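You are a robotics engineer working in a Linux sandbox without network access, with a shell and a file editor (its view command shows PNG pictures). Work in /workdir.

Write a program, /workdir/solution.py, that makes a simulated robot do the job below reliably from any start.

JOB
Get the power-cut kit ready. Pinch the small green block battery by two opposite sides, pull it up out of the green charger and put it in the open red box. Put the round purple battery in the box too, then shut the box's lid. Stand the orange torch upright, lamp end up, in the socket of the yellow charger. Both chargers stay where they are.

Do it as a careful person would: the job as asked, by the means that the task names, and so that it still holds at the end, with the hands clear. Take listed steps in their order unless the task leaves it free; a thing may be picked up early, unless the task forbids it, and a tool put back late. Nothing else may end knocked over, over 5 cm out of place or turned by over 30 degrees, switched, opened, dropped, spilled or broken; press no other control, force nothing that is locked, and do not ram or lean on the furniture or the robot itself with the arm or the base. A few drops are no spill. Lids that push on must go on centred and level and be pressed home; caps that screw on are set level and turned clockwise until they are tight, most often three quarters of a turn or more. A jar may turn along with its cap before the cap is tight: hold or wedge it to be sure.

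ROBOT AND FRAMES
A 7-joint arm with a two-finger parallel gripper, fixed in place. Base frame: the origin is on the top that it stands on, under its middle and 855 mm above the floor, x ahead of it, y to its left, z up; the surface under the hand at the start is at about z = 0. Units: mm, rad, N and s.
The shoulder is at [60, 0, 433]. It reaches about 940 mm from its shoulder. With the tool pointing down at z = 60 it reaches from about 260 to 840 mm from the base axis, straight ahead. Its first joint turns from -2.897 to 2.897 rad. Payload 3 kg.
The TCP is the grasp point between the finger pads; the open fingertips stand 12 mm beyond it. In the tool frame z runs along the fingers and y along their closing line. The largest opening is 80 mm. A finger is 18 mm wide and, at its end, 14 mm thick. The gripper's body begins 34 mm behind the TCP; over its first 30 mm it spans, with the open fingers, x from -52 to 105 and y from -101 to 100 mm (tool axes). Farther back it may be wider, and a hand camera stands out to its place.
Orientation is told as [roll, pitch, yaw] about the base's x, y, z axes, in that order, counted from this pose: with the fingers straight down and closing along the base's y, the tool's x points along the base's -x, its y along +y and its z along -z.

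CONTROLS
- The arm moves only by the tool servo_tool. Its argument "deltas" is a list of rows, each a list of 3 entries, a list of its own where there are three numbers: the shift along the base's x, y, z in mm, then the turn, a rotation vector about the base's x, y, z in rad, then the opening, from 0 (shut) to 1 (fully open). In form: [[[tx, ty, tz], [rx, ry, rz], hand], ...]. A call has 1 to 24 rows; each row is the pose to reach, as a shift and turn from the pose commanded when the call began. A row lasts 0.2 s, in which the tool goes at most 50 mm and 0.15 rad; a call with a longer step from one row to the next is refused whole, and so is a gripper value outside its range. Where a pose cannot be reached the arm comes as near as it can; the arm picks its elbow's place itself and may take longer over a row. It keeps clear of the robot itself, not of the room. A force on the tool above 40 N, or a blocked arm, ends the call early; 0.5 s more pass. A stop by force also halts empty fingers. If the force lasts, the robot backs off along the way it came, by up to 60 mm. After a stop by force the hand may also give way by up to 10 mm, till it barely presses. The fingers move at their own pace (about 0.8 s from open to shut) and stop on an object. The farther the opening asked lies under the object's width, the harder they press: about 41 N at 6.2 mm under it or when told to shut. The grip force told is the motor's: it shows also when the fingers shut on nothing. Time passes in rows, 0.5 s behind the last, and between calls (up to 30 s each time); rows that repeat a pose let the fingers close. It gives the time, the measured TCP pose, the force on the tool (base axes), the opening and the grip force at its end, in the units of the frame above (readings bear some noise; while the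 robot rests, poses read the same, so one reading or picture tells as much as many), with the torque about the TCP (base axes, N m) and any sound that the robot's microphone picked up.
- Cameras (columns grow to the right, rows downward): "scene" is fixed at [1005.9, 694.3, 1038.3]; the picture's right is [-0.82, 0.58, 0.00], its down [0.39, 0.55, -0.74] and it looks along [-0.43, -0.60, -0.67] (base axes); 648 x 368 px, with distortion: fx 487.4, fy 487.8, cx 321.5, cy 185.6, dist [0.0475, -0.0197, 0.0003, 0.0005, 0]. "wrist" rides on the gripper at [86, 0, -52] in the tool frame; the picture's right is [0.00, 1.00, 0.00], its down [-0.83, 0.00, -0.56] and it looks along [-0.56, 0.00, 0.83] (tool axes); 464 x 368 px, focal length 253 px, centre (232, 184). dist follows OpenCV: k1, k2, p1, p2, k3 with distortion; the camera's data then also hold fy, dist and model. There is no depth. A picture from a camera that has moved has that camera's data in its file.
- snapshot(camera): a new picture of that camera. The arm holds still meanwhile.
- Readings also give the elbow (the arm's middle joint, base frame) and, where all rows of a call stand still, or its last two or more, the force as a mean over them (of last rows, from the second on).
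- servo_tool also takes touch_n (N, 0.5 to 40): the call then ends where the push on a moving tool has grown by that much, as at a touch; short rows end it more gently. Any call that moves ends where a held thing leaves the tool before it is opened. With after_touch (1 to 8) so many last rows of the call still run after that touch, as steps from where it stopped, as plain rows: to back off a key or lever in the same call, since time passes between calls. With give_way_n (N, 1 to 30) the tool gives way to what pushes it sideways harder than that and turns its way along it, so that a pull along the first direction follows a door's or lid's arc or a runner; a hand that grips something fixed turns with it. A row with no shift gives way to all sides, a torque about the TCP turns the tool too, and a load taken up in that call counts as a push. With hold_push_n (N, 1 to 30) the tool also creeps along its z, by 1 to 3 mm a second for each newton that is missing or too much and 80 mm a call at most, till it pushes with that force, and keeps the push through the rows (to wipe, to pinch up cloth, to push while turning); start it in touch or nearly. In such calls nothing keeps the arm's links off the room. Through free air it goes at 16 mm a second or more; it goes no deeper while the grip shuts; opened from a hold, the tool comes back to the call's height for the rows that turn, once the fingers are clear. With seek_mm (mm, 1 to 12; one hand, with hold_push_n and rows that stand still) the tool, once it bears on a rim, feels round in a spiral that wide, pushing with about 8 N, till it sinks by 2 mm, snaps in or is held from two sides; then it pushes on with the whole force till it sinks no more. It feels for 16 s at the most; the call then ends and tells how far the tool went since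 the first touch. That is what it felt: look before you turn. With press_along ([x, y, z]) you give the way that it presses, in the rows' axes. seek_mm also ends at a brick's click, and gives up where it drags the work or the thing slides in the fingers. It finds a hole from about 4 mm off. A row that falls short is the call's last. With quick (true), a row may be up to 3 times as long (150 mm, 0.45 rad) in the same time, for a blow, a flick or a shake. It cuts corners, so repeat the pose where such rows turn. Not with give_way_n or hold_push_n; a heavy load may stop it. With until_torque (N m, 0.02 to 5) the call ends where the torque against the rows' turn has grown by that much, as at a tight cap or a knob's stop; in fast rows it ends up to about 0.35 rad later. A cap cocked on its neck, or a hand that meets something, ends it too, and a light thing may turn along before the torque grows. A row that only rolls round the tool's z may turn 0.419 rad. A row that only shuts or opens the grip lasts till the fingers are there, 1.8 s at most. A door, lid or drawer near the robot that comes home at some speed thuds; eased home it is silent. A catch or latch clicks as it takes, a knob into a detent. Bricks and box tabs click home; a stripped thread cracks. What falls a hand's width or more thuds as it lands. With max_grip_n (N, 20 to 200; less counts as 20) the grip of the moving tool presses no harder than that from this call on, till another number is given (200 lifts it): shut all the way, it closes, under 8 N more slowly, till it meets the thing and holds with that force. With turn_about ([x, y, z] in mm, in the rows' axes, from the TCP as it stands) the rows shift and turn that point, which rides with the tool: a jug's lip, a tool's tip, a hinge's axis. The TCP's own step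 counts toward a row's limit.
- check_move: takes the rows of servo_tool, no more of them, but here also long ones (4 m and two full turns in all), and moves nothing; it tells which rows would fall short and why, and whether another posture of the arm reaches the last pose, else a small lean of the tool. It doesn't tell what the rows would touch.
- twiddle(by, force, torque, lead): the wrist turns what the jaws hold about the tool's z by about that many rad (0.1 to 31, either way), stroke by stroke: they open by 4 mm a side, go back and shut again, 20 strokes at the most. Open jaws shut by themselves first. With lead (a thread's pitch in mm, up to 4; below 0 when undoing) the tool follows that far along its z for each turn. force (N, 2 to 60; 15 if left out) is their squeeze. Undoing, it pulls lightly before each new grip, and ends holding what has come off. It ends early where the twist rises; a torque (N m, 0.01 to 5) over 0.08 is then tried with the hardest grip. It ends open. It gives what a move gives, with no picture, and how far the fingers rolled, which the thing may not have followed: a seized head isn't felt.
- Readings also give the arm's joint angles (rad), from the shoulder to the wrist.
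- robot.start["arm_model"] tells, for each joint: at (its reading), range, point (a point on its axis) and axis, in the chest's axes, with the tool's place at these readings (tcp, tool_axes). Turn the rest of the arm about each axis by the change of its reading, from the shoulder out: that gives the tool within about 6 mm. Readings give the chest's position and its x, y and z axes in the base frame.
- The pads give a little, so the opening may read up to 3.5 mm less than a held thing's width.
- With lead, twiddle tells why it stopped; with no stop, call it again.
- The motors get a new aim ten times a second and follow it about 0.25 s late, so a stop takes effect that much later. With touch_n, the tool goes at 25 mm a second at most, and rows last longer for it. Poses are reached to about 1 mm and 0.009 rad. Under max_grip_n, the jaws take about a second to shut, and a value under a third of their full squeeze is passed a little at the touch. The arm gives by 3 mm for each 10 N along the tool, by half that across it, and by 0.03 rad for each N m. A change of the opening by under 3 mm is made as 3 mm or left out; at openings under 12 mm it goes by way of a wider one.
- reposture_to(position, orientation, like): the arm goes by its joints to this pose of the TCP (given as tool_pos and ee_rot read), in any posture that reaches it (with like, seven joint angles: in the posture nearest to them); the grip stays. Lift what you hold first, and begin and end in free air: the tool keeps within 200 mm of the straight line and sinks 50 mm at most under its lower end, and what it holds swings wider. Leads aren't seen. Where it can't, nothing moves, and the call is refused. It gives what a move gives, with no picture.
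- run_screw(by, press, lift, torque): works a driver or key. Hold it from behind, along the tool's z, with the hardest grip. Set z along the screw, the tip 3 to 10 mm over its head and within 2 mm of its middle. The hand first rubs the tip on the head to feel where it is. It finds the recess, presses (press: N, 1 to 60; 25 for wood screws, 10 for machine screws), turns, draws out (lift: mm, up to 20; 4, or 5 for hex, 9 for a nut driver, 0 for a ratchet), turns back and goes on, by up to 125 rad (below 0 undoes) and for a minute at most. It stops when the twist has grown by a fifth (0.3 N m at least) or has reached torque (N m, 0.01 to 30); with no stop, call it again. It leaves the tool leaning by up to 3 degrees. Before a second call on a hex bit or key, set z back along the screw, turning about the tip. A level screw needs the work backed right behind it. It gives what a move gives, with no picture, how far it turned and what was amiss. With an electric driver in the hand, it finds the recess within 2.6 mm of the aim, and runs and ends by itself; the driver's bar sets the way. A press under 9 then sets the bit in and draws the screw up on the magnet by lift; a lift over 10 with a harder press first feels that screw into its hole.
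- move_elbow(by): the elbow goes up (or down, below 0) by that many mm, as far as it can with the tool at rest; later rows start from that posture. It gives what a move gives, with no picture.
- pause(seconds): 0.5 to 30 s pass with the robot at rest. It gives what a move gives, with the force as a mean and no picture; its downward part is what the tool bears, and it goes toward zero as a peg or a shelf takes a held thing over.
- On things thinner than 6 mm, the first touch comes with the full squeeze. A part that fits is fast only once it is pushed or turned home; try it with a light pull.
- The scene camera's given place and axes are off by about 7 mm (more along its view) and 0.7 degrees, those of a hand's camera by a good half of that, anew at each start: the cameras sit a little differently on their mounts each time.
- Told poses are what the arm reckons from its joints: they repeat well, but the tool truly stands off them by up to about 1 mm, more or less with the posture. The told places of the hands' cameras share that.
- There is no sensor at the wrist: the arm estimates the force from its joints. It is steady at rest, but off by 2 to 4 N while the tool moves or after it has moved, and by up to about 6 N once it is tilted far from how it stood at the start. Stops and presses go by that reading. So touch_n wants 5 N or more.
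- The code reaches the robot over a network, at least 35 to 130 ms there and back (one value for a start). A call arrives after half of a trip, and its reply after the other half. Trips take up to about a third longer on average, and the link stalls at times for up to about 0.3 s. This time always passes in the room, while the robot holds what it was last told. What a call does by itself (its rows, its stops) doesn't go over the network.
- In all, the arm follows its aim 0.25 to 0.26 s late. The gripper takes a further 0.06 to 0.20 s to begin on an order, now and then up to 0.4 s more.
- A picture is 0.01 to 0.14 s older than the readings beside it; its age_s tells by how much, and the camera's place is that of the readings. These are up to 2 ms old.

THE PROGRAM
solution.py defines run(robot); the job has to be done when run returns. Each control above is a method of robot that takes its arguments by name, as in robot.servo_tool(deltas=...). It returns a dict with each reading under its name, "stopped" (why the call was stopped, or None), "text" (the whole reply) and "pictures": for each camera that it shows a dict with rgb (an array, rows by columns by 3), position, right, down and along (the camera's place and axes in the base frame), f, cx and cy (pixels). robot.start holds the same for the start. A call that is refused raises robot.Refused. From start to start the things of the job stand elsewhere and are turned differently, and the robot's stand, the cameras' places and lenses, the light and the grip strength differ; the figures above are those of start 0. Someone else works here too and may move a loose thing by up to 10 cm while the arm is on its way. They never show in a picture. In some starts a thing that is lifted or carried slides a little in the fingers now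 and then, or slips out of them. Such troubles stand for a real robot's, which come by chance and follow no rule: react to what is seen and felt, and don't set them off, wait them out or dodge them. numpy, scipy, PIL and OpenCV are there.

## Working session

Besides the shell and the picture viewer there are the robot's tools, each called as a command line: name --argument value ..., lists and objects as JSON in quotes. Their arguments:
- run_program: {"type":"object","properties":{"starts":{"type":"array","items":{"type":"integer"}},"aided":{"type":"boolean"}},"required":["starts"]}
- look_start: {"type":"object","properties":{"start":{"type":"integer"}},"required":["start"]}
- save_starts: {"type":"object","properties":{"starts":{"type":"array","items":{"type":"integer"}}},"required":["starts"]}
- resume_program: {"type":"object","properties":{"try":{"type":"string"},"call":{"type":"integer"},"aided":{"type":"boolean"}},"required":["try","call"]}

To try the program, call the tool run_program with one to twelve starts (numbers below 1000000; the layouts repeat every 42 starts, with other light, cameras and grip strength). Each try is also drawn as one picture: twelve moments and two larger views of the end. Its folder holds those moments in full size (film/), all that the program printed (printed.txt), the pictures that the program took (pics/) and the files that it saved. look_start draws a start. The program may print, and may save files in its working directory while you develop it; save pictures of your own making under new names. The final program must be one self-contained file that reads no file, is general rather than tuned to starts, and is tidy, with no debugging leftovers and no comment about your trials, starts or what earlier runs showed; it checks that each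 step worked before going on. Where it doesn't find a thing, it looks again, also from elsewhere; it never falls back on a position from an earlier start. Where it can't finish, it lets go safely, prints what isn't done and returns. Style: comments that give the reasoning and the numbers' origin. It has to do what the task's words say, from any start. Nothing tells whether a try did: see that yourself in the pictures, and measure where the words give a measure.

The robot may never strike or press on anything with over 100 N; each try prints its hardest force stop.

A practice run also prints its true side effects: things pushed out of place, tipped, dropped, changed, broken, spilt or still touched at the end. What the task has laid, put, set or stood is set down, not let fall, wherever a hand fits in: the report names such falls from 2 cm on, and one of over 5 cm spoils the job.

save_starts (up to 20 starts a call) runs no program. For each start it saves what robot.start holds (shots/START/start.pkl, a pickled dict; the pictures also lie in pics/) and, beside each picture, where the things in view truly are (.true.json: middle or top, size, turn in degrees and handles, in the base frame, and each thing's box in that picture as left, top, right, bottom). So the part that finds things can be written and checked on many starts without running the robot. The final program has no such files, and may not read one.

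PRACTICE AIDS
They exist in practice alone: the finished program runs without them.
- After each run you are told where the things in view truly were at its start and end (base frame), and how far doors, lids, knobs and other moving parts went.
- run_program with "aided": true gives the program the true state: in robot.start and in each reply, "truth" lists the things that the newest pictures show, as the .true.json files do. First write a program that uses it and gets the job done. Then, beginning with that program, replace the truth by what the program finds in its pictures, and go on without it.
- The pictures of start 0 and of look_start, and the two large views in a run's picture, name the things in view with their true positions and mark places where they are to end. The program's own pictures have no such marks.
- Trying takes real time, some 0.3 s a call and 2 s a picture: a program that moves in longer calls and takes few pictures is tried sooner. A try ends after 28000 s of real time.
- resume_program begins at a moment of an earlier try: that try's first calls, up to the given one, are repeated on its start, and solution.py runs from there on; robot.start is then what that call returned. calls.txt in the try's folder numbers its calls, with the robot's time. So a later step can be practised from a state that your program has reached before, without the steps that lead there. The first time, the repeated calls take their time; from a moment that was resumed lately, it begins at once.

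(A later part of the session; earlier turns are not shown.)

```bash
cd /workdir; cat src/p3_arm.py
```

```text
# --------------------------------------------------------------------------------------- arm

# From each joint to the next, the last to the TCP, as robot.start["arm_model"] gives them with all
# joints at zero. The joints turn about z and y by turns.
LINKS = np.array([(60, 0, 433), (0, 0, 0), (0, 0, 0), (82.5, 0, 316), (-82.5, 0, 384), (0, 0, 0),
                  (-88, 0, 0), (0, 0, 207)])
# The joints' ranges less 0.1 rad. The elbow also stays 0.3 rad short of its full stretch at 0.47.
JOINTS_LOW = np.array([-2.76, -1.62, -2.76, 0.77, -2.76, -0.47, -3.54])
JOINTS_HIGH = np.array([2.76, 1.62, 2.76, 2.94, 2.76, 3.02, 1.97])
CAMERA = np.array([86.0, 0.0, -52.0])  # in the tool's frame
CAMERA_TILT = 0.594                    # the pitch at which the camera looks straight down
COMFORT = 25.0                         # room beyond a solid's margin that is kept where it can be


def beads(link, first, last, count):
    """Balls (link, x, y, z, radius) in a row."""
    return [(link, *ball) for ball in np.linspace(first, last, count)]


# Balls that enclose the arm, fitted to its outline in the scene camera. Link 7 is the hand.
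ARM_BALLS = np.array(
    beads(2, (0, 0, 150, 64), (0, 0, 250, 64), 3) + beads(3, (0, -55, 0, 60), (0, 55, 0, 60), 4)
    + beads(3, (-60, 0, 60, 62), (-82, 0, 160, 60), 3)
    + beads(4, (0, 20, -200, 57), (0, 80, -130, 42), 3)
    + beads(4, (0, 85, -100, 40), (0, 85, -40, 47), 3) + beads(4, (0, 0, 0, 55), (0, 78, 0, 57), 3)
    + beads(5, (-44, 0, 0, 52), (-88, 0, 0, 50), 2)
    + beads(5, (-88, 0, -38, 50), (-88, 0, 66, 47), 5)
    + beads(7, (0, 0, -122, 46), (0, -62, -126, 31), 3)
    + beads(7, (0, 45, -116, 20), (0, 80, -104, 24), 2)
    + beads(7, (0, -76, -80, 28), (0, 73, -80, 28), 7)
    + beads(7, (0, -83, -54, 20), (0, 81, -54, 20), 10)
    + beads(7, (-41, -9, -53, 14), (-41, 9, -53, 14), 2) + [(7, -33, 0, -78, 26)]
    + beads(7, (92, 0, -60, 23), (40, 0, -105, 19), 3))
# The same for a finger (x, y, z, radius), with y from its pad's face.
FINGER_BALLS = np.array([(0, 7, 3, 10), (0, 9, -10, 12), (0, 12, -24, 14)], float)
FINGER_SIDE = [(0, -12), (0, 11), (15, 11), (30, -45), (10, -45)]  # its corners (y, z)
GLOBE = lathe((0.5, -0.87), (1, 0), (0.5, 0.87))


def tool_axes(poses):
    return (turn(2, poses[..., 5]) @ turn(1, poses[..., 4]) @ turn(0, poses[..., 3])) * [-1, 1, -1]


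def pose_at(position, roll, pitch, yaw):
    """A pose, with the yaw taken within the span that the last joint allows at this bearing."""
    middle = np.arctan2(position[1], position[0] - LINKS[0, 0]) + PI / 4
    return np.array([*position, roll, pitch, middle + wrap(yaw - middle)])


def shifted(pose, shift):
    return pose + np.append(shift, [0, 0, 0])


def effort(change):
    """The length of a move, with a turn counted as on a lever of 300 mm."""
    return np.maximum(np.linalg.norm(change[..., :3], axis=-1),
                      300 * np.linalg.norm(change[..., 3:], axis=-1))


def link_frames(joints):
    """Origins and axes of the seven links and the tool, for an array of postures."""
    origins, frames = [], []
    origin, axes = 0.0, np.broadcast_to(np.eye(3), joints.shape[:-1] + (3, 3))
    for k, link in enumerate(LINKS):
        origin = origin + axes @ link
        if k < 7:
            axes = axes @ turn(2 - k % 2, joints[..., k])
        origins.append(origin)
        frames.append(axes)
    return np.stack(origins, -2), np.stack(frames, -3)


def ball_centres(balls, joints):
    origins, axes = link_frames(joints)
    links = balls[:, 0].astype(int)
    return origins[..., links, :] + (axes[..., links, :, :] @ balls[:, 1:4, None])[..., 0]


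def reach(joints, poses, rounds=2):
    """Postures near the given ones with the tool at the poses, and whether it gets there.
    The controller moves the joints as little as it can, and so does this."""
    wanted = tool_axes(poses)
    for _ in range(rounds):
        origins, axes = link_frames(joints)
        spins = np.stack([axes[..., k, :, 2 - k % 2] for k in range(7)], -2)
        levers = np.cross(spins, origins[..., 7:, :] - origins[..., :7, :]) / 300
        slopes = np.concatenate([levers, spins], -1)
        miss = np.concatenate([(poses[..., :3] - origins[..., 7, :]) / 300,
                               np.cross(axes[..., 7, :, :], wanted, axis=-2).sum(-1) / 2], -1)
        weights = np.linalg.solve(slopes.swapaxes(-1, -2) @ slopes + 1e-4 * np.eye(6),
                                  miss[..., None])
        joints = joints + np.clip((slopes @ weights)[..., 0], -0.4, 0.4)
    return joints, np.abs(miss).max(-1) < 0.03


def trace(joints, paths, step):
    """The postures that the arm passes on paths of straight legs, and which paths it can keep to."""
    joints = np.broadcast_to(joints, (len(paths), 7))
    postures, kept = [joints], np.ones(len(paths), bool)
    for start, end in zip(paths.swapaxes(0, 1), paths.swapaxes(0, 1)[1:]):
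        for poses in np.linspace(start, end, int(effort(end - start).max() / step) + 2)[1:]:
            joints, reached = reach(joints, poses)
            postures.append(joints)
            kept &= reached
    return np.stack(postures, 1), kept


def swivels(joints, poses):
    """Each posture, then four to either side of it with the elbow swung round and the tool still."""
    family = [reach(joints, poses, 4)[0]]
    for side in (-1, 1):
        joints, nudge = family[0], side * np.array([1.0, 0, -1, 0, 0, 0, 0])
        for _ in range(4):
            nudge = 0.35 * nudge / (np.linalg.norm(nudge, axis=-1, keepdims=True) + 1e-9)
            family.append(reach(joints + nudge, poses, 3)[0])
            joints, nudge = family[-1], family[-1] - joints
    return np.stack(family, 1)


def gaps(solid, centres, radii):
    """How much more than its margin each ball keeps from a solid."""
    beyond = np.abs((centres - solid.centre) @ solid.axes) - solid.half

    def corner(a, b):
        return np.hypot(np.maximum(a, 0), np.maximum(b, 0)) + np.minimum(np.maximum(a, b), 0)

    return (corner(corner(beyond[..., 0], beyond[..., 1]) - solid.radius, beyond[..., 2])
            - radii - solid.margin)


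class Setback(Exception):
    """Something did not go as planned, and the step has to take stock and go on from there.
    It uses up that many of the step's attempts."""

    def __init__(self, what, attempts=1):
        super().__init__(what)
        self.attempts = attempts


class NoWay(Setback):
    """The arm cannot get there as things stand. `planners` are those that found no way."""

    def __init__(self, planners):
        super().__init__("the arm finds no free way")
        self.planners = planners

    def strain_among(self, solids):
        """The least strain of any of the ways, if the obstacles were these."""
        return min(planner.way_strain(*planner.traced, solids).min() for planner in self.planners)


class Load:
    """A thing in the hand: the width it was taken at and, in the tool's frame, its axes, its origin
    and the direction `up` that is to be vertical when it is set down."""

    def __init__(self, name, thing, pose, width):
        self.name, self.stance, self.shape, self.width = name, thing.stance, thing.shape, width
        axes = tool_axes(pose)
        self.axes, self.origin = axes.T @ thing.axes, (thing.origin - pose[:3]) @ axes
        self.origin[1] = 0  # the fingers centre it
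        self.up, self.taken = UP @ axes, (self.axes, self.origin)
        self.slack = 26 if name == "torch" else 10  # by which the fingers open to let it go
        # How far it can sink in the fingers, unseen, before it would fall out, and how far it has.
        self.play, self.sunk = {"torch": 32, "block": 20, "cell": 0}[name], 0.0

    def sag(self):
        return max(self.play - self.sunk, 0)

    def thing(self, pose):
        axes = tool_axes(pose)
        return Thing(Stance("held", self.shape, 0, axes @ self.axes, pose[:3] + axes @ self.origin),
                     0, 0, 0)

    def foot(self, pose):
        """The point under the load's middle, at the level of its lowest point."""
        thing = self.thing(pose)
        points = np.vstack(thing.parts() + thing.covers())
        middle = thing.origin if self.stance is TORCH_UP else points.mean(0)
        return np.append(middle[:2], points[:, 2].min())

    def resting_pose(self, spot, yaw, lean=0.0):
        """The tool's pose at which the load rests on a spot, level or with that much more pitch."""
        x, y, z = self.up * [-1, 1, -1]
        pose = np.array([0, 0, 0, np.arctan2(y, z), np.arctan2(-x, np.hypot(y, z)) + lean, yaw])
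        return pose_at(spot - self.foot(pose), *pose[3:])

    def balls(self):
        """Balls round it in the tool's frame, the last where its foot would be if it sank."""
        balls = [(*(self.origin + z * self.axes[:, 2]), radius) for z, radius in self.shape.balls]
        lowest = min(balls, key=lambda ball: self.up @ ball[:3])
        return balls + [(*(lowest[:3] - max(self.sag() - 6, 0) * self.up), lowest[3])]

    def measure(self, view, pose):
        """Fits where the torch sits in the fingers. The batteries, dark in the hand's shade, show
        too little for that."""
        down = -UP @ tool_axes(pose)
        shifts = np.array([down, np.cross([0, 1, 0], down), [0, 1, 0]])

        def hold(values):
            swing = turn(1, values[3]) @ turn(0, values[4])
            self.axes = swing @ self.taken[0]
            self.origin = swing @ self.taken[1] + values[:3] @ shifts
            return self.thing(pose)

        def misfit(values):  # the last value takes up a blur or shade that widens the outline
            thing = hold(values)
            return 0.3 * (view.misfit(edge, thing.parts(), thing.covers()) - values[5])

        # First roughly: where it covers most of its own colour and least of any other.
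        votes = 2 * view.masks[self.shape.colour].astype(int) - 1
        guesses = [np.array([sunk, 0, 0, swing, 0, 0]) for sunk in range(0, self.play + 7, 3)
                   for swing in np.arange(-4, 5) * 0.1]
        best = max(guesses, key=lambda values: votes[view.silhouette(hold(values)) > 0].sum()
                   - 10 * values[0] - 300 * abs(values[3]))
        silhouette = view.silhouette(hold(best))
        blobs = [blob for blob in view.blobs(self.shape.colour) if overlap(blob, silhouette)[1] > 0.5]
        if blobs:
            edge = view.outline(blobs[0])
            best = settle(misfit, best, [5, 1, 0.7, 0.1, 0.015, 0.7], (3, 2, 1, 0.6, 0.4, 0.3, 0.3))
        hold(best)
        self.sunk = best[0]
        if self.stance is TORCH_UP:
            self.up = self.axes[:, 2]


class Arm:
    """The robot's state as last read, and the moves that change it."""

    def __init__(self, robot):
        self.robot, self.pose, self.load, self.dropped = robot, np.zeros(6), None, None
        self.read(robot.start)
        self.opening = FULL_OPENING

    def read(self, reply):
        angles = self.pose[3:] + wrap(np.array(reply["ee_rot"]) - self.pose[3:])
        self.pose = np.append(reply["tool_pos"], angles)
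        self.joints = np.array(reply["joint angles"], float)
        self.width, self.force = reply["gripper_width"], np.array(reply["wrist_force"], float)
        self.reply = reply

    def outline(self, whole):
        """Convex parts that enclose the two fingers, or the whole arm."""
        if whole:
            return [centre + radius * GLOBE for centre, radius
                    in zip(ball_centres(ARM_BALLS, self.joints), ARM_BALLS[:, 4])]
        finger = np.array([(x, y + self.width / 2, z) for x in (-9, 9) for y, z in FINGER_SIDE])
        return [finger * [1, side, 1] @ tool_axes(self.pose).T + self.pose[:3] for side in (-1, 1)]

    def call(self, control, **arguments):
        """Makes a move. Tells whether it ended at a touch that was asked for."""
        try:
            self.read(control(**arguments))
        except self.robot.Refused as refusal:
            raise Setback(f"a move was refused: {refusal}") from None
        stop = self.reply["stopped"] or ""
        if self.load and ("left the tool" in stop or self.width < self.load.width / 2):
            self.dropped, self.load = self.load, None
            raise Setback(f"the {self.dropped.name} has slipped out of the fingers")
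        # A catch that snaps through may take the force past the robot's own limit at one stroke.
        touched = "touch_n" in arguments and "the force on the tool" in stop
        if stop and not touched:
            raise Setback(stop)
        return touched

    def send(self, poses, **guards):
        turns = Rotation.from_matrix(tool_axes(poses) @ tool_axes(self.pose).T).as_rotvec()
        rows = [[(pose[:3] - self.pose[:3]).tolist(), by.tolist(), self.opening / FULL_OPENING]
                for pose, by in zip(poses, turns)]
        return self.call(self.robot.servo_tool, deltas=rows, **guards)

    def reposture(self, posture, pose):
        """Straight in the joints to a posture, in which the tool has that pose."""
        self.call(self.robot.reposture_to, position=pose[:3].tolist(),
                  orientation=wrap(pose[3:]).tolist(), like=posture.tolist())
        self.pose[3:] = pose[3:] + wrap(self.pose[3:] - pose[3:])

    def go(self, target, stride=None, **guards):
        """Straight to a pose by `stride` mm a row, easing in and out; slower with a load, so that
        it falls nearly straight if it slips. Tells whether it ended at a touch."""
        stride = stride or (18 if self.load else 36)
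        for left in range(int(effort(target - self.pose) / stride / 21) + 1, 0, -1):
            change = (target - self.pose) / left
            count = min(int(effort(change) / stride) + 3, 24)
            speeds = np.minimum(np.minimum(np.arange(count), np.arange(count)[::-1]) + 1, 3)
            if self.send(self.pose + np.outer(np.cumsum(speeds) / speeds.sum(), change), **guards):
                return True
        return False

    def feel(self, target, force=7.0):
        """Slowly toward a pose until something is touched. The force reading wanders by up to 4 N,
        so 7 N is about the least that tells a touch."""
        return self.go(target, 4, touch_n=force)

    def set_fingers(self, opening):
        self.opening = float(np.clip(opening, 0, FULL_OPENING))
        if self.opening:
            self.load = None
        self.send(np.array([self.pose] * 2))


class Planner:
    """Chooses among ways to do something, and finds a free route to where that way begins.

    A way is a short path of poses that is laid out to fit the hand to its `target`. On it the
    fingers and the load may touch the solids named in `touching`, and the hand may use up `daring`
    of the margin round the low, light things that come to no harm if it brushes them."""

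    def __init__(self, arm, solids, ways, costs, opening, target=None, touching=(), daring=0.0):
        self.arm, self.solids, self.ways, self.costs = arm, solids, np.array(ways), np.array(costs)
        self.opening, self.target, self.touching, self.daring = opening, target, touching, daring
        loose = [(7, x, side * (opening / 2 + y), z, radius)
                 for side in (-1, 1) for x, y, z, radius in FINGER_BALLS]
        loose += [(7, *ball) for ball in arm.load.balls()] if arm.load else []
        self.balls = np.vstack([ARM_BALLS, loose])
        self.random, self.traced = np.random.default_rng(0), None

    def room(self, postures, working, solids):
        """For each named obstacle nearby, its least gap to the arm in each posture."""
        centres, present = (ball_centres(self.balls, joints) for joints in (postures, self.arm.joints))
        low, high = centres.min((0, 1)), centres.max((0, 1))
        sweep = self.balls[:, 4] + np.linalg.norm(high - low, axis=1) / 2
        least = {}
        for solid in solids:
            near = gaps(solid, (low + high) / 2, sweep) < COMFORT
            if working and solid.name in self.touching:
                near[len(ARM_BALLS):] = False
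            if working and solid.name == self.target:
                near &= self.balls[:, 0] < 7
            if near.any():
                gap = gaps(solid, centres[..., near, :], self.balls[near, 4])
                if solid.name in ("box", "green", "yellow", "block", "cell"):
                    gap += self.daring * (self.balls[near, 0] == 7)
                if not working:  # what is already too close only must not come closer still
                    gap += np.maximum(2 - gaps(solid, present[near], self.balls[near, 4]), 0)
                least[solid.name] = np.minimum(least.get(solid.name, np.inf), gap.min(-1))
        return least

    def strain(self, postures, kept, working, solids=None):
        """For each row of postures a cost for tight places and for joints near their limits, which
        is infinite where the arm cannot go."""
        def squeeze(share):
            tight = np.maximum(1 - share, 0) ** 2
            return np.where(share.min(1) >= 0, tight.max(1) + tight.mean(1), np.inf)

        leeway = np.minimum(postures - np.minimum(JOINTS_LOW, self.arm.joints - 0.02),
                            np.maximum(JOINTS_HIGH, self.arm.joints + 0.02) - postures).min(-1)
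        costs = np.where(kept, squeeze(leeway / 0.3), np.inf)
        able = np.isfinite(costs)
        if able.any():
            for name, gap in self.room(postures[able], working, solids or self.solids).items():
                costs[able] += squeeze(gap / COMFORT) * (0.5 if name in ("table", "box") else 2)
        return costs

    def way_strain(self, postures, kept, solids=None):
        """The same for ways, which have to begin clear of everything."""
        clear = np.isfinite(self.strain(postures[:, :1], kept, False, solids))
        return self.strain(postures, clear, True, solids)

    def routes(self, start, goal, spread):
        """Paths of three legs to a goal: straight, up and over, and by random detours."""
        routes = [[start, start, goal, goal], [start, goal, goal, goal]]
        for lift in (0, 25, 50, 90, 140, 200):
            level = max(start[2], goal[2]) + lift
            first, last = (shifted(pose, (level - pose[2]) * UP) for pose in (start, goal))
            routes += [[start, first, last, goal], [start, first, goal, goal],
                       [start, start, last, goal], [start, last, goal, goal]]
        while len(routes) < 80:
            vias = []
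            for share, twist in np.sort(self.random.uniform(-0.4, 1.4, (2, 2)).clip(0, 1), 0):
                via = start + (goal - start) * np.repeat([share, twist], 3)
                offset = spread * self.random.normal(size=3)
                via[:3] += offset[0], offset[1], abs(offset[2]) * self.random.choice([-0.4, 0.3, 1])
                vias.append(via)
            routes.append([start, *vias, goal])
        return np.array(routes)

    def route(self, start, joints, way, posture, spread):
        """The best free route to a way, as poses (6 numbers) to go to and postures (7) to swivel
        to, and the posture at its end; or None. If a posture is wanted there, the rest of the route
        is traced backward from it, and the elbow swivels after the first leg to join the two."""
        routes = self.routes(start, way[0], spread)
        head, kept = trace(joints, routes[:, :2], 24)
        if posture is None:
            tail, rest_kept = trace(head[:, -1], routes[:, 1:], 24)
            bridge = head[:, :0]
        else:
            tail, rest_kept = trace(posture, routes[:, :0:-1], 24)
            tail = tail[:, ::-1]
            bridge, joined = reach(np.linspace(head[:, -1], tail[:, 0], 9, axis=1)[:, 1:],
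                                   routes[:, 1:2], 4)
            kept &= joined.all(1) & (np.abs(np.diff(bridge, axis=1)).max((1, 2)) < 0.4)
        cost = self.strain(np.concatenate([head, bridge, tail], 1), kept & rest_kept, False)
        cost += self.strain(*trace(tail[:, -1], np.tile(way, (len(routes), 1, 1)), 12), True)
        legs = effort(np.diff(routes, axis=1))
        cost += (legs + 40 * (legs > 0)).sum(1) / 500
        if self.arm.load:  # carried low, so that it does not fall far if it slips
            cost += (legs * (routes[:, 1:, 2] + routes[:, :-1, 2]) / 2).sum(1) / 12000
        best = cost.argmin()
        if np.isinf(cost[best]):
            return None
        # A swivel goes straight in the joints, so the tool stays in place only over short steps.
        steps, last = [routes[best, 1]] if legs[best, 0] else [], head[best, -1]
        for k, posture in enumerate(bridge[best]):
            if k == 7 or np.abs(bridge[best, k + 1] - last).max() > 0.5:
                steps.append(posture)
                last = posture
        return steps + list(routes[best, 2:][legs[best, 1:] > 0]), tail[best, -1]

    def choose(self, start, joints, ways, costs, spreads):
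        """The best way that the arm can get to from a pose and follow, as its cost, its index, the
        route there and the posture at the route's end; or None."""
        straight = np.stack([np.tile(start, (len(ways), 1)), ways[:, 0]], 1)
        postures = swivels(trace(joints, straight, 40)[0][:, -1], ways[:, 0])
        ways = np.concatenate([ways[:, :1], ways], 1)
        traced = trace(postures.reshape(-1, 7), ways.repeat(9, 0), 15)
        self.traced = self.traced or traced
        costs = (self.way_strain(*traced).reshape(-1, 9) + ([0] + 2 * [0.3, 0.4, 0.5, 0.6])
                 + (costs + effort(ways[:, 0] - start) / 1000)[:, None])
        # Where one way has no route, those with the hand turned alike seldom have one.
        order, ranks = [], costs.min(1)
        while len(order) < 6 and np.isfinite(ranks.min()):
            order.append(ranks.argmin())
            ranks[np.abs(ways[:, 0, 3:] - ways[order[-1], 0, 3:]).max(1) < 0.3] += 2
            ranks[order[-1]] = np.inf
        for spread, k in itertools.product(spreads, order):
            for swivel in np.argsort(costs[k])[:2]:
                found = np.isfinite(costs[k, swivel]) and self.route(
                    start, joints, ways[k], postures[k, swivel] if swivel else None, spread)
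                if found:
                    return costs[k, swivel], k, *found
        return None

    def plan(self):
        """The best way's cost, its index and the route there, or None. If there is a free way but
        no direct route, the arm goes by way of a roomy place higher up."""
        arm = self.arm
        direct = self.choose(arm.pose, arm.joints, self.ways, self.costs, (60, 130))
        if direct:
            return direct[:3]
        for _ in range(4 if np.isfinite(self.way_strain(*self.traced).min()) else 0):
            hubs = shifted(arm.pose, [0, 0, 110]) + self.random.normal(size=(40, 1, 6)) * [
                90, 90, 50, 0, 0.2, 0.8]
            first = self.choose(arm.pose, arm.joints, hubs, np.zeros(len(hubs)), (60,))
            second = first and self.choose(hubs[first[1], 0], first[3], self.ways, self.costs, (90,))
            if second:
                return second[0] + 2, second[1], first[2] + second[2]
        return None
```

```bash
cd /workdir; cat src/p4_world.py; cat dev/hooks.py; cat dev/sm.py; diff dev/fake.py dev/fake_neck.py; grep -n "BY_HEAD\|Load(\|pitch" dev/fake.py
```

```text
# ------------------------------------------------------------------------------------- world

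CHARGERS = ("green", "yellow")


class World:
    """What is known of the things, the room and the cameras, from all pictures so far."""

    def __init__(self, robot):
        self.robot, self.things, self.room = robot, {}, None
        self.watched = ["box", "yellow", "green", "torch", "cell"]
        self.mounts = {"wrist": np.zeros(6), "scene": np.zeros(6)}
        # Until they are calibrated: a few times the mounts' stated errors, as they tell at the table.
        self.doubts = {"wrist": 10.0, "scene": 28.0}
        self.sightings = []  # (view, charger's name, outline, lamps) in the hand's camera
        self.landmarks = {}  # a thing's pixel in the scene camera, and its place by the hand's
        self.surveyed = False

    def solids(self, **instead):
        """All obstacles. Things that are named are put elsewhere or, with None, left out."""
        things = [*{**self.things, **instead}.values(), self.room]
        return STAND + [solid for thing in things if thing for solid in thing.solids()]

    def in_box(self, place):
        box = self.things.get("box")
        return bool(box) and (np.abs(local([*place[:2], 0], box.x, box.y, box.yaw)[:2])
                              < [105, 69]).all()

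    def on_table(self, points, slack):
        places = local(points, self.room.x, self.room.y, self.room.yaw)[..., :2]
        return (places > TABLE_LOW - slack).all() and (places < TABLE_HIGH + slack).all()

    def floor_at(self, name, place):
        """The level that a thing at this place rests on."""
        socket = self.things.get({"torch": "yellow", "block": "green"}.get(name))
        if socket and np.linalg.norm(socket.place[:2] - place) < 20:
            return SOCKET_FLOOR
        return BOX_FLOOR if name != "box" and self.in_box(place) else 0.0

    def possible(self, name, thing):
        """Things lie within reach and on the table, and chargers face the room, where the box is."""
        if not 230 < np.hypot(thing.x - LINKS[0, 0], thing.y) < 1020:
            return False
        if thing.stance is BOX_DOWN and name in self.things:  # shut, it looks alike both ways round
            if np.cos(thing.yaw - self.things[name].yaw) < 0:
                return False
        if name in CHARGERS and "box" in self.things:
            _, before, _ = local(self.things["box"].place, thing.x, thing.y, thing.yaw)
            if before < 0:
                return False
        return not self.surveyed or self.on_table(thing.place, 40)

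    def set_slot(self, loaded):
        """Green on green, the block is seen as a part of its charger as long as it is in it."""
        green = self.things["green"]
        place = green.x, green.y, green.yaw
        self.things["green"] = Thing(GREEN_LOADED if loaded else GREEN_EMPTY, *place,
                                     doubt=green.doubt)
        self.watched = [name for name in self.watched if name not in ("green", "block")]
        self.watched.append("green" if loaded else "block")
        if loaded:
            self.things["block"] = Thing(BLOCK_UP, *place, SOCKET_FLOOR, min(green.doubt, 5))

    def take(self, camera, reply=None):
        reply = reply or self.robot.snapshot(camera=camera)
        return View(reply["pictures"][camera], self.mounts[camera], self.doubts[camera])

    def search(self, view, name, known):
        without = self.things["green"].parts() if name == "block" else ()
        thing = find(view, STANCES[name], known, lambda thing: self.possible(name, thing),
                     lambda place: self.floor_at(name, place), without)
        return thing or (self.peek(view, name, known) if name in ("block", "cell") else None)

    def peek(self, view, name, known):
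        """In the box's shade a battery may be black but for its top. Then it is enough that its
        colour shows to the hand's camera through the box's opening."""
        box, stance = self.things.get("box"), STANCES[name][0]
        if not box or box.stance is BOX_DOWN or box.doubt > 12 or view.mount is self.mounts["scene"]:
            return None
        patch = view.masks[stance.shape.colour] & view.paint([box.at(slab(97, -61, 61, 20, (43, 0)))])
        spot = view.on_level(np.argwhere(patch).mean(0)[::-1], 35) if patch.sum() > 25 else None
        if spot is None:
            return None
        if known and known.doubt < LOST and np.linalg.norm((spot - known.place)[:2]) < 25:
            return known
        return Thing(stance, *spot[:2], box.yaw, BOX_FLOOR, 12)

    def update(self, view, held=None):
        """Takes in what a picture shows, and returns those things as it shows them."""
        seen = {}
        for name in self.watched:
            if name == held:
                continue
            known = self.things.get(name)
            thing = self.search(view, name, known)
            if thing is None:
                if known and self.surveyed and view.belies(known):
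                    self.things[name] = known.lost()
                continue
            seen[name] = thing
            moved = known and (thing.stance is not known.stance or np.linalg.norm(
                thing.place - known.place) > thing.doubt + known.doubt)
            if moved:
                self.sightings = [old for old in self.sightings if old[1] != name]
            if not known or moved or thing.doubt < known.doubt + 1:
                self.things[name] = thing
        if view.mount is self.mounts["scene"]:
            self.calibrate_scene(view, seen)
        elif not self.surveyed:
            self.calibrate_wrist(view, seen)
        if not self.surveyed:
            self.place_room()
        elif "green" in self.watched:
            self.set_slot(True)
        return seen

    def place_room(self):
        """The room goes with the chargers; the line between the two gives the better yaw."""
        green, yellow = (self.things.get(name) for name in CHARGERS)
        if green and yellow and abs(np.linalg.norm(yellow.place - green.place)
                                    - CHARGER_SPACING) < 20 + green.doubt + yellow.doubt:
            yaw = np.arctan2(yellow.y - green.y, yellow.x - green.x)
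            self.room = Thing(ROOM, green.x, green.y, yaw, doubt=min(green.doubt, 35))
        elif green or yellow:
            best = min(filter(None, (green, yellow)), key=lambda charger: charger.doubt)
            corner = best.at([0 if best is green else -CHARGER_SPACING, 0, 0])
            self.room = Thing(ROOM, *corner[:2], best.yaw, doubt=min(best.doubt, 35) + 20)

    def calibrate_wrist(self, view, seen):
        """Fits the hand's camera's mount and the chargers' places to all clear sightings of them.
        Seen from several sides, only the true mount makes the sightings agree."""
        count = len(self.sightings)
        for name in CHARGERS:
            if name in seen and seen[name].doubt < view.doubt + 3:
                silhouette = view.silhouette(seen[name])
                blob = max(view.blobs(name), key=lambda blob: overlap(blob, silhouette)[1])
                self.sightings.append((view, name, view.outline(blob, 50),
                                       view.lamps(name, seen[name])))
        if len(self.sightings) == count:
            return
        names = sorted({name for _, name, _, _ in self.sightings})

        def chargers(values):
            return {name: Thing(self.things[name].stance, *place)
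                    for name, place in zip(names, values[6:].reshape(-1, 3))}

        def misfit(values):
            self.mounts["wrist"][:], things, off = values[:6], chargers(values), []
            for view, name, edge, lamps in self.sightings:
                off.append(0.5 * view.distance(edge, things[name].parts()))
                if lamps is not None:
                    off.append(2 * (view.project(things[name].at(LAMPS[name])) - lamps).ravel())
            return np.concatenate(off)

        places = [(self.things[name].x, self.things[name].y, self.things[name].yaw) for name in names]
        values = settle(misfit, np.append(np.zeros(6), places),
                        [1.5, 1.5, 2.5] + [0.008] * 3 + [20, 20, 0.3] * len(names), (12, 6, 3, 1.5, 1, 0.6))
        self.mounts["wrist"][:] = values[:6]
        # The more the camera's bearings differ, the less of the mount's error is left.
        bearings = np.array([view.told_axes[:, 0] for view, _, _, _ in self.sightings])
        self.doubts["wrist"] = float(np.clip(10 - 12 * np.linalg.norm(bearings.std(0)), 1.5, 10))
        for name, thing in chargers(values).items():
            thing.doubt = self.doubts["wrist"] + 0.5
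            self.things[name] = thing

    def calibrate_scene(self, view, seen):
        """Fits the scene camera's mount to the places that the hand's camera has found."""
        fresh = {name: (view.project(thing.at(20 * UP)), self.things[name].at(20 * UP))
                 for name, thing in seen.items() if name not in self.landmarks
                 and thing.doubt < view.doubt + 6 and self.things[name].doubt < 6}
        if not fresh:
            return
        self.landmarks.update(fresh)
        pixels, points = map(np.array, zip(*self.landmarks.values()))

        def misfit(values):
            view.mount[:] = values
            return (view.project(points) - pixels).ravel()

        view.mount[:] = settle(misfit, np.zeros(6), [7, 7, 12] + [0.012] * 3)
        self.doubts["scene"] = max(8.0, 22.0 - 5 * len(points))


# ======================= dev hooks (never in the final file) =======================
import pickle, time, traceback, builtins
_F = []
def print(*a, **k):
    t = ' '.join(map(str, a)); _F.append(t)
    if not t.startswith('  '): builtins.print(t)
_LOG = []
_TRUTH = {}
_T0 = time.process_time()
def _truth(reply):
    for t in reply.get('truth', []) or []:
        r = np.radians
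        n = t['name']
        new = None
        if n == 'charged spare battery': new = ('block', (*t['centre'], r(t['yaw']) + PI, t.get('tilt')))
        if n == 'battery charger':
            c = np.array(t['centre'], float); y = r(t['yaw']) + PI
            c = c - 17 * heading(y + PI / 2); new = ('green', (*c, y, 0))
        if n == 'torch charger cradle': new = ('yellow', (*t['top'], r(t['yaw']) + PI, 0))
        if n == 'orange torch': new = ('torch', (*t['centre'], 0, t.get('tilt')))
        if n == 'torch battery': new = ('cell', (*t['centre'], r(t['yaw']) + PI / 2, t.get('tilt')))
        if n == 'lunch box': new = ('box', (*t['centre'], r(t['yaw']), t.get('tilt')))
        if new:
            old = _TRUTH.get(new[0])
            if old and np.hypot(old[0] - new[1][0], old[1] - new[1][1]) > 3:
                print(f'      TRUE {new[0]} now {np.round(new[1][:3])} tilt {new[1][4]} (was {np.round(old[:3])})')
            _TRUTH[new[0]] = new[1]
class _Spy:
    def __init__(s, r):
        s.r = r; s.start = r.start; s.Refused = r.Refused; s.n = 0; _truth(r.start); _LOG.append(('start', r.start))
    def reposture_to(s, **k): return s.servo_tool(f='reposture_to', **k)
    def servo_tool(s, f='servo_tool', **k):
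        rep = getattr(s.r, f)(**k); s.n += 1; _LOG.append(('servo', {a: b for a, b in rep.items() if a != 'text'}, k))
        extra = {a: b for a, b in rep.items() if ('lean' in a or a == 'heard' or 'press of' in a)}
        print(f"   [{s.n}]{'S' * (f[0] == 'r')} t{rep['clock']:.0f} {np.round(rep['tool_pos']).astype(int)} {np.round(rep['ee_rot'],2)} q{np.round(rep['joint angles'],1)} w{rep['gripper_width']} F{np.round(rep['wrist_force'])}", (rep['stopped'] or '')[-45:], extra or '')
        return rep
    def snapshot(s, **k):
        rep = s.r.snapshot(**k); s.n += 1; _LOG.append(('snap', rep, k)); _truth(rep); return rep
    def __getattr__(s, a):
        return getattr(s.r, a)
def _err(name, t):
    if name not in _TRUTH: return f'{name}({t.x:.0f},{t.y:.0f},{np.degrees(t.yaw):.0f}) d{t.doubt:.0f} {t.stance.name}'
    T = _TRUTH[name]; c = t.origin + (86 * t.axes[:, 2] if name == 'torch' else 0)
    return f'{name}({c[0]-T[0]:.1f},{c[1]-T[1]:.1f},{np.degrees(wrap(t.yaw-T[3])):.0f}) d{t.doubt:.0f}' + ('' if t.stance is STANCES[name][0] else ' ' + t.stance.name)
_upd = World.update
def _update(s, view, held=None):
    seen = _upd(s, view, held)
    cam = 'wrist' if view.mount is s.mounts['wrist'] else 'scene'
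    if _LOG[-1][0] == 'snap': _LOG[-1][1]['cal'] = (view.mount.copy(), view.doubt, dict(_TRUTH)); _LOG[-1][1]['open'] = np.packbits(view.open)
    print(f'   [{s.robot.n}] {cam}:', '; '.join(_err(n, t) for n, t in seen.items()))
    if cam == 'wrist' and any(x[0] is view for x in s.sightings):
        print('        cal', np.round(view.mount[:3], 1), np.round(np.degrees(view.mount[3:]), 2), [(x[1][0], x[3] is not None) for x in s.sightings if x[0] is view], '; '.join(_err(n, s.things[n]) for n in CHARGERS if n in s.things))
    return seen
World.update = _update
_ml = Load.measure
def _measure(load, view, pose):
    _ml(load, view, pose); r = load.sunk; t = load.thing(pose)
    _LOG[-1][1]['load'] = (load.name, load.taken, load.stance is TORCH_UP, pose.copy(), view.mount.copy())
    c = t.origin + 86 * t.axes[:, 2] * (load.name == 'torch')
    print(f'        load sunk {r:.1f} axis', np.round(t.axes[:, 2], 3), 'centre', np.round(c, 1), 'true', _TRUTH.get(load.name))
    return r
Load.measure = _measure
_bel = View.belies
def _belies(v, t):
    r = _bel(v, t)
    if r: print('        BELIES', t.shape.colour, np.round(t.place))
    return r
View.belies = _belies
_run = run
def run(robot):
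    try:
        _run(_Spy(robot))
    except Exception:
        print(traceback.format_exc())
    print('cpu', round(time.process_time() - _T0))
    open('trace.txt', 'w').write('\n'.join(_F))
    pickle.dump(_LOG, open('log.pkl', 'wb'))
"""summary: true moves of things not in the hand, setbacks, where the batteries ended"""
import sys,re,pickle,numpy as np,glob
for pat in sys.argv[1:]:
  for d in sorted(glob.glob(f'/workdir/runs/{pat}*')):
    out=[];n=0
    for l in open(d+'/trace.txt'):
        m=re.match(r'\s+\[(\d+)\]',l)
        if m: n=int(m[1])
        if l.startswith('the ') or l.startswith('Not') or 'Error' in l: out.append(f'<{n} '+l.strip().split(': ')[-1].replace('the ','')[:32]+'>')
        elif 'TRUE' in l:
            m=re.match(r'\s+TRUE (\w+) now \[(.*?)\] tilt (\S+)',l);out.append(f"{m[1][:2]}{','.join(x.rstrip('.') for x in m[2].split())}"+(f't{m[3]}' if m[3] not in '0123' else ''))
        elif 'BELIES' in l: out.append(f'B{n}:'+l.split()[1])
    print(d[14:],' '.join(out))
102:                        if np.linalg.norm(th.at(al*heading(gy))[:2]-s.pose[:2])<5 and s.pose[2]<th.floor+g.top+6 and abs(wrap(th.yaw+gy-s.pose[5]))<.14 and min(abs(np.array(g.pitches)-s.pose[4]))<.05:
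103:                            s.held=Load(n,th,s.pose,g);s.events+=["head"]*(g is BY_HEAD);s.w=g.width;del s.T[n];break
```

```bash
cd /workdir; cat src/p2_vision.py
```

```text
# ---------------------------------------------------------------------------------- pictures

def colour_masks(rgb):
    """Masks by hue (degrees), saturation and value. The wood has hue 24..30 and saturation under
    0.8. Orange and yellow both redden in shade, so the line between them goes with the value."""
    hsv = cv2.cvtColor(cv2.GaussianBlur(rgb.astype(np.float32) / 255, (0, 0), 0.7),
                       cv2.COLOR_RGB2HSV)
    hue, sat, val = (hsv[..., 0] + 120) % 360 - 120, hsv[..., 1], hsv[..., 2]
    below_yellow = hue < 14 + 17 * val
    masks = {
        "red": (hue > -9) & (hue < 9.5) & (sat > 0.42) & (val > 0.03),
        "orange": (hue > 8) & below_yellow & (sat > 0.79) & (val > 0.2)
                  & ((hue < 22) | (val > 0.6)),
        "yellow": ~below_yellow & (hue < 58) & (val > 0.22)
                  & ((sat > 0.9) | ((hue > 35) & (sat > 0.6))),
        "purple": (hue > -85) & (hue < -9) & (sat > 0.28) & (val > 0.04),
        "green": (hue > 70) & (hue < 150) & (sat > 0.25) & (val > 0.035),
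        "silver": (sat < 0.36) & (val > 0.12),
        "black": (sat < 0.36) | (val < 0.12),
        "wood": (hue > 19) & (hue < 36) & (sat > 0.45) & (sat < 0.79) & (val > 0.12),
    }
    # The torch's shaded foot reads as red: a warm patch that is mostly orange is all orange.
    warm = masks["red"] | masks["orange"]
    count, labels = cv2.connectedComponents(warm.astype(np.uint8))
    orange = np.bincount(labels[masks["orange"]], minlength=count) > np.bincount(labels.ravel()) / 2
    masks["orange"] |= orange[labels]
    masks["red"] &= ~orange[labels]
    speck = np.ones((3, 3), np.uint8)
    return {name: cv2.morphologyEx(mask.astype(np.uint8), cv2.MORPH_OPEN, speck)
            for name, mask in masks.items()}


class View:
    """A picture and its camera. `mount` is the camera's error on its mount: a shift and a rotation
    vector in the camera's own axes, shared by all pictures of that camera."""

    def __init__(self, picture, mount, doubt):
        self.mount, self.doubt = mount, doubt
        self.focal = np.array([picture["f"], picture.get("fy", picture["f"])])
        self.centre = np.array([picture["cx"], picture["cy"]]) - 0.5  # to pixel indices
        self.rgb = np.ascontiguousarray(picture["rgb"])
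        if "dist" in picture:
            lens = np.array([[self.focal[0], 0, self.centre[0]],
                             [0, self.focal[1], self.centre[1]], [0, 0, 1]])
            self.rgb = cv2.undistort(self.rgb, lens, np.asarray(picture["dist"], float))
        self.size = np.array(self.rgb.shape[1::-1])
        self.told_place = np.asarray(picture["position"], float)
        self.told_axes = np.array([picture["right"], picture["down"], picture["along"]], float).T
        self.masks = colour_masks(self.rgb)
        self.open = np.ones(self.rgb.shape[:2], np.uint8)  # where nothing of the robot is in front

    def hide(self, parts):
        """Leaves out of account what these convex parts cover."""
        self.open &= 1 - self.paint(parts)
        self.masks = {colour: mask & self.open for colour, mask in self.masks.items()}

    def frame(self):
        return (self.told_place + self.told_axes @ self.mount[:3],
                self.told_axes @ cv2.Rodrigues(self.mount[3:])[0])

    def project(self, points):
        place, axes = self.frame()
        seen = (np.asarray(points, float) - place) @ axes
        return self.centre + self.focal * seen[..., :2] / np.maximum(seen[..., 2:], 10)

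    def on_level(self, pixel, z):
        """Where a pixel's ray meets the level z, or None if it does not point down."""
        place, axes = self.frame()
        ray = axes @ np.append((np.asarray(pixel) - self.centre) / self.focal, 1)
        return place + ray * (z - place[2]) / ray[2] if ray[2] < -0.1 else None

    def shows(self, pixels, border=3):
        return ((pixels >= border) & (pixels < self.size - 1 - border)).all(-1)

    def blobs(self, colour, without=()):
        """The patches of a colour outside the parts `without`, largest first. A gap of a few
        pixels, as a highlight makes, does not split a patch."""
        gap = np.ones((5, 5), np.uint8)
        mask = self.masks[colour] & (1 - cv2.dilate(self.paint(without), gap))
        count, labels = cv2.connectedComponents(cv2.dilate(mask, gap))
        areas = np.bincount(labels[mask > 0], minlength=count)
        return [((labels == k) & (mask > 0)).astype(np.uint8)
                for k in np.argsort(-areas)[:25] if areas[k] >= 20]

    def outline(self, blob, most=160):
        """Points of a blob's outer edge, each moved along its normal to where the colour is half
        way from inside to outside, which is good to a fraction of a pixel."""
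        blob = cv2.morphologyEx(blob, cv2.MORPH_CLOSE, np.ones((3, 3), np.uint8))
        edge = np.vstack(cv2.findContours(blob, cv2.RETR_EXTERNAL, cv2.CHAIN_APPROX_NONE)[0])[:, 0]
        clear = cv2.erode(self.open, np.ones((7, 7), np.uint8))[edge[:, 1], edge[:, 0]] > 0
        edge = edge[self.shows(edge) & clear]
        edge = edge[::len(edge) // most + 1]
        soft = cv2.GaussianBlur(blob.astype(np.float32), (0, 0), 1.5)
        x, y = edge.T
        out = np.stack([soft[y, x - 1] - soft[y, x + 1], soft[y - 1, x] - soft[y + 1, x]], 1)
        out /= np.linalg.norm(out, axis=1, keepdims=True) + 1e-9
        across = edge[:, None] + out[:, None] * np.linspace(-2, 3, 11)[:, None]
        colours = np.stack([map_coordinates(self.rgb[..., k], [across[..., 1], across[..., 0]],
                                            float, order=1, mode="nearest") for k in range(3)], -1)
        step = colours[:, :1] - colours[:, -1:]
        inside = ((colours - colours[:, -1:]) * step).sum(-1) / ((step ** 2).sum(-1) + 1)
        return edge + out * (-2.25 + 0.5 * np.clip(inside, 0, 1).sum(1))[:, None]

    def hull(self, points):
        """The outline of a convex part, cut off at 10 mm before the camera."""
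        place, axes = self.frame()
        depth = (points - place) @ axes[:, 2] - 10
        if depth.max() <= 0:
            return np.array([(-9e3, 0), (-8e3, 0), (-8e3, 1e3)])
        if depth.min() < 0:
            front, back = depth > 0, depth <= 0
            share = (depth[front, None] / (depth[front, None] - depth[back]))[..., None]
            cuts = (1 - share) * points[front, None] + share * points[back]
            points = np.vstack([points[front], *cuts])
        pixels = self.project(points)
        return pixels[cv2.convexHull(pixels.astype(np.float32), returnPoints=False)[:, 0]]

    def distance(self, pixels, parts):
        """Signed distance in px from pixels to the silhouette of convex parts, below 0 inside."""
        nearest = np.full(len(pixels), 1e3)
        for part in parts:
            hull = self.hull(part)
            side = np.roll(hull, -1, 0) - hull
            out = side[:, ::-1] * [1, -1] / (np.linalg.norm(side, axis=1, keepdims=True) + 1e-9)
            nearest = np.minimum(nearest, (pixels @ out.T - (hull * out).sum(1)).max(1))
        return nearest

    def paint(self, parts):
        mask = np.zeros(self.rgb.shape[:2], np.uint8)
        for part in parts:
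            corners = np.clip(self.hull(part), -2e4, 2e4)
            cv2.fillConvexPoly(mask, np.round(corners * 8).astype(np.int32), 1, shift=3)
        return mask

    def hiding(self, parts, covers):
        """Those covers that lie before the coloured part."""
        place = self.frame()[0]
        return [cover for cover in covers if np.linalg.norm(cover.mean(0) - place)
                < np.linalg.norm(parts[0].mean(0) - place)]

    def misfit(self, edge, parts, covers):
        """How far outline points lie off what shows of the coloured parts, in px."""
        return np.maximum(self.distance(edge, parts),
                          -self.distance(edge, self.hiding(parts, covers)))

    def silhouette(self, thing):
        parts = thing.parts()
        return self.paint(parts) & self.open & (1 - self.paint(self.hiding(parts, thing.covers())))

    def belies(self, thing):
        """Whether the picture shows that a thing is not at its place: the table shows there or,
        seen from close by, its colour goes on beyond its outline."""
        silhouette, colour = self.silhouette(thing), thing.shape.colour
        far = max(np.linalg.norm(thing.place + 20 * UP - self.told_place), 60)
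        slack = (thing.doubt + self.doubt) * self.focal[0] / far + 1
        core = cv2.distanceTransform(silhouette, cv2.DIST_L2, 3) > slack
        # A highlight on the thing, or the floor of its socket, may have the wood's colour.
        own = cv2.dilate(filled_in(self.masks[colour] & silhouette), np.ones((7, 7), np.uint8))
        wrong = np.count_nonzero(self.masks["wood"][core] > own[core])
        if far < 300 and colour != "green":
            beyond = cv2.distanceTransform(1 - silhouette, cv2.DIST_L2, 3) > 2 * slack
            wrong += sum(np.count_nonzero(blob[beyond]) for blob in self.blobs(colour)
                         if blob[core].any())
        return wrong > 0.06 * np.count_nonzero(core) + 12

    def lamps(self, name, charger):
        """Pixels of a charger's two lamps, which burn out to white in a green glow, or None."""
        expected = self.project(charger.at(LAMPS[name]))
        spacing = np.linalg.norm(expected[1] - expected[0])
        if spacing < 8 or not self.shows(expected, spacing).all():
            return None
        corner = np.maximum(expected.mean(0) - 2 * spacing, 0).astype(int)
        patch = self.rgb[corner[1]:, corner[0]:][:int(4 * spacing), :int(4 * spacing)].astype(float)
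        white = np.clip(patch.min(2) - 90, 0, 90) * (patch[..., 1] >= patch[..., 0] - 5)
        count, labels = cv2.connectedComponents((white > 0).astype(np.uint8))
        if count < 2:
            return None
        mass = np.bincount(labels.ravel(), white.ravel())
        rows, columns = np.nonzero((mass > 0.4 * mass.max())[labels])
        weight, pixels = white[rows, columns], np.c_[columns, rows] + corner
        side = (pixels - np.average(pixels, 0, weight)) @ (expected[1] - expected[0]) > 0
        if side.all() or not side.any():
            return None
        seen = np.array([np.average(pixels[half], 0, weight[half]) for half in (~side, side)])
        whole = np.linalg.norm(seen[1] - seen[0] - expected[1] + expected[0]) < 0.15 * spacing
        return seen if whole else None


def settle(misfit, guess, spread, scales=(8, 5, 3, 2, 1.4, 1, 0.8, 0.8)):
    """Robust least squares about a guess with the given spread. The scale of what still counts as
    an inlier shrinks from round to round; points inside a silhouette, which shade and things in
    front produce, are given up sooner than points outside."""
    guess, spread = np.asarray(guess, float), np.asarray(spread, float)
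    change = np.zeros(len(guess))
    for scale in scales:
        values = guess + change * spread
        off = misfit(values)
        slopes = np.stack([misfit(values + step) - off for step in np.diag(spread) / 200], 1) * 200
        weights = 1 / (1 + (off / np.where(off > 0, 1.5 * scale, scale)) ** 2)
        change -= np.linalg.solve((slopes.T * weights) @ slopes + np.eye(len(guess)),
                                  (slopes.T * weights) @ off + change)
    return guess + change * spread


def filled_in(mask):
    """A mask with its gaps and bays filled."""
    if not mask.any():
        return mask
    return cv2.fillConvexPoly(mask.copy(), cv2.convexHull(cv2.findNonZero(mask)), 1)


def overlap(blob, silhouette):
    """Shares of the blob that the silhouette explains, and of the silhouette that it fills."""
    common = np.count_nonzero(blob & silhouette)
    return common / np.count_nonzero(blob), common / max(np.count_nonzero(silhouette), 1)


def judge(view, blob, edge, thing):
    """How well a thing fits a blob, up to 1 and 0 for a poor fit, and the share of it that shows."""
    parts, covers, silhouette = thing.parts(), thing.covers(), view.silhouette(thing)
    explained, filled = overlap(blob, silhouette)[0], overlap(filled_in(blob), silhouette)[1]
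    if explained < 0.8 or filled < 0.5 or len(edge) < 8:
        return 0.0, 0.0
    # An outline point counts as on the edge within 1.5 px, and 0.7 mm more for the shape's error.
    slack = 1.5 + 0.7 * view.focal[0] / np.linalg.norm(thing.place + 20 * UP - view.told_place)
    on_edge = np.mean(np.abs(view.misfit(edge, parts, covers)) < slack)
    score = explained * filled ** 0.5 * on_edge * (on_edge > 0.45)
    # Only the silver or black end tells which way a round thing lies.
    end = (view.paint(covers) & view.open) > silhouette
    if end.any():
        score *= 0.6 + 0.4 * min(1.0, 2 * view.masks[thing.shape.trim][end].mean())
        score *= np.clip(2.2 - 3 * (view.masks["wood"] | view.masks["red"])[end].mean(), 0, 1)
    whole = np.vstack(parts + covers)
    area = cv2.contourArea(view.hull(whole).astype(np.float32)) + 1
    return score, filled * min(np.count_nonzero(view.paint([whole]) & view.open) / area, 1.0)


def fit(view, blob, guess, floor_at):
    """(score, share that shows, thing) for a thing fitted to a blob from a guess."""
    def misfit(values):
        thing = Thing(guess.stance, *values, floor)
        return view.misfit(edge, thing.parts(), thing.covers())

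    edge, floor, values = view.outline(blob), None, [guess.x, guess.y, guess.yaw]
    for _ in range(2):
        if floor != floor_at(values[:2]):
            floor = floor_at(values[:2])
            values = settle(misfit, values, [20, 20, 0.4])
    thing = Thing(guess.stance, *values[:2], values[2] if guess.stance.turns else 0.0, floor)
    score, share = judge(view, blob, edge, thing)
    # The camera's own doubt, a pixel's size at the thing, and more for what is hidden or cut off.
    pixel = np.linalg.norm(thing.place - view.told_place) / view.focal[0]
    thing.doubt = view.doubt + pixel + 30 * max(0.0, 0.75 - share)
    return score, share, thing


def guesses(view, blob, stance, possible):
    """(overlap, thing) for each yaw of a stance, set so that its silhouette centres on the blob."""
    level = np.vstack(Thing(stance, 0, 0, 0).parts())[:, 2].mean()
    spot = view.on_level(np.argwhere(blob).mean(0)[::-1], level)
    if spot is None:
        return
    for yaw in np.arange(max(stance.turns, 1)) * 2 * PI / max(stance.turns, 1):
        if stance.shape is BLOCK:
            yaw /= 2  # half a turn leaves it the same
        thing = Thing(stance, *spot[:2], yaw)
        if not possible(thing):
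            continue
        for _ in range(2):
            moments = cv2.moments(view.silhouette(thing), True)
            if not 0.5 < moments["m00"] / np.count_nonzero(blob) < 4:
                return
            drawn = view.on_level(np.array([moments["m10"], moments["m01"]]) / moments["m00"], level)
            if drawn is None:
                return
            thing = Thing(stance, *(thing.place + spot - drawn)[:2], yaw)
        yield np.prod(overlap(blob, view.silhouette(thing))), thing


def find(view, stances, known, possible, floor_at, without=()):
    """The best fit in a picture of a thing in any of its stances at a possible place, or None.

    A glimpse confirms a thing at its known place, a new place takes half of it in view, and a new
    stance most of it. A blob that its known place accounts for is not taken for anything else."""
    usual = known.stance if known else stances[0]
    best, best_score = None, 0.0
    for blob in view.blobs(usual.shape.colour, without):
        explained = overlap(blob, view.silhouette(known))[0] if known else 0.0
        if explained > 0.5:
            score, share, thing = fit(view, blob, known, floor_at)
            if score > 0.75 and share > (0.2 if known.doubt < LOST else 0.45):
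                return thing
            if (1.1 * score > best_score and share > 0.2 and known.doubt < LOST
                    and np.linalg.norm(thing.place - known.place) < thing.doubt + known.doubt):
                best, best_score = thing, 1.1 * score
            if explained > 0.9 and known.doubt < 15:
                continue
        tries = sorted((guess for stance in stances for guess in guesses(view, blob, stance, possible)),
                       key=lambda guess: -guess[0] - 0.1 * (guess[1].stance is usual))
        for guess in [guess for match, guess in tries[:6] if match > 0.25]:
            score, share, thing = fit(view, blob, guess, floor_at)
            score *= share > 0.45 if thing.stance is usual else 0.9 * (share > 0.7)
            if score > best_score and possible(thing):
                best, best_score = thing, score
    return best
```

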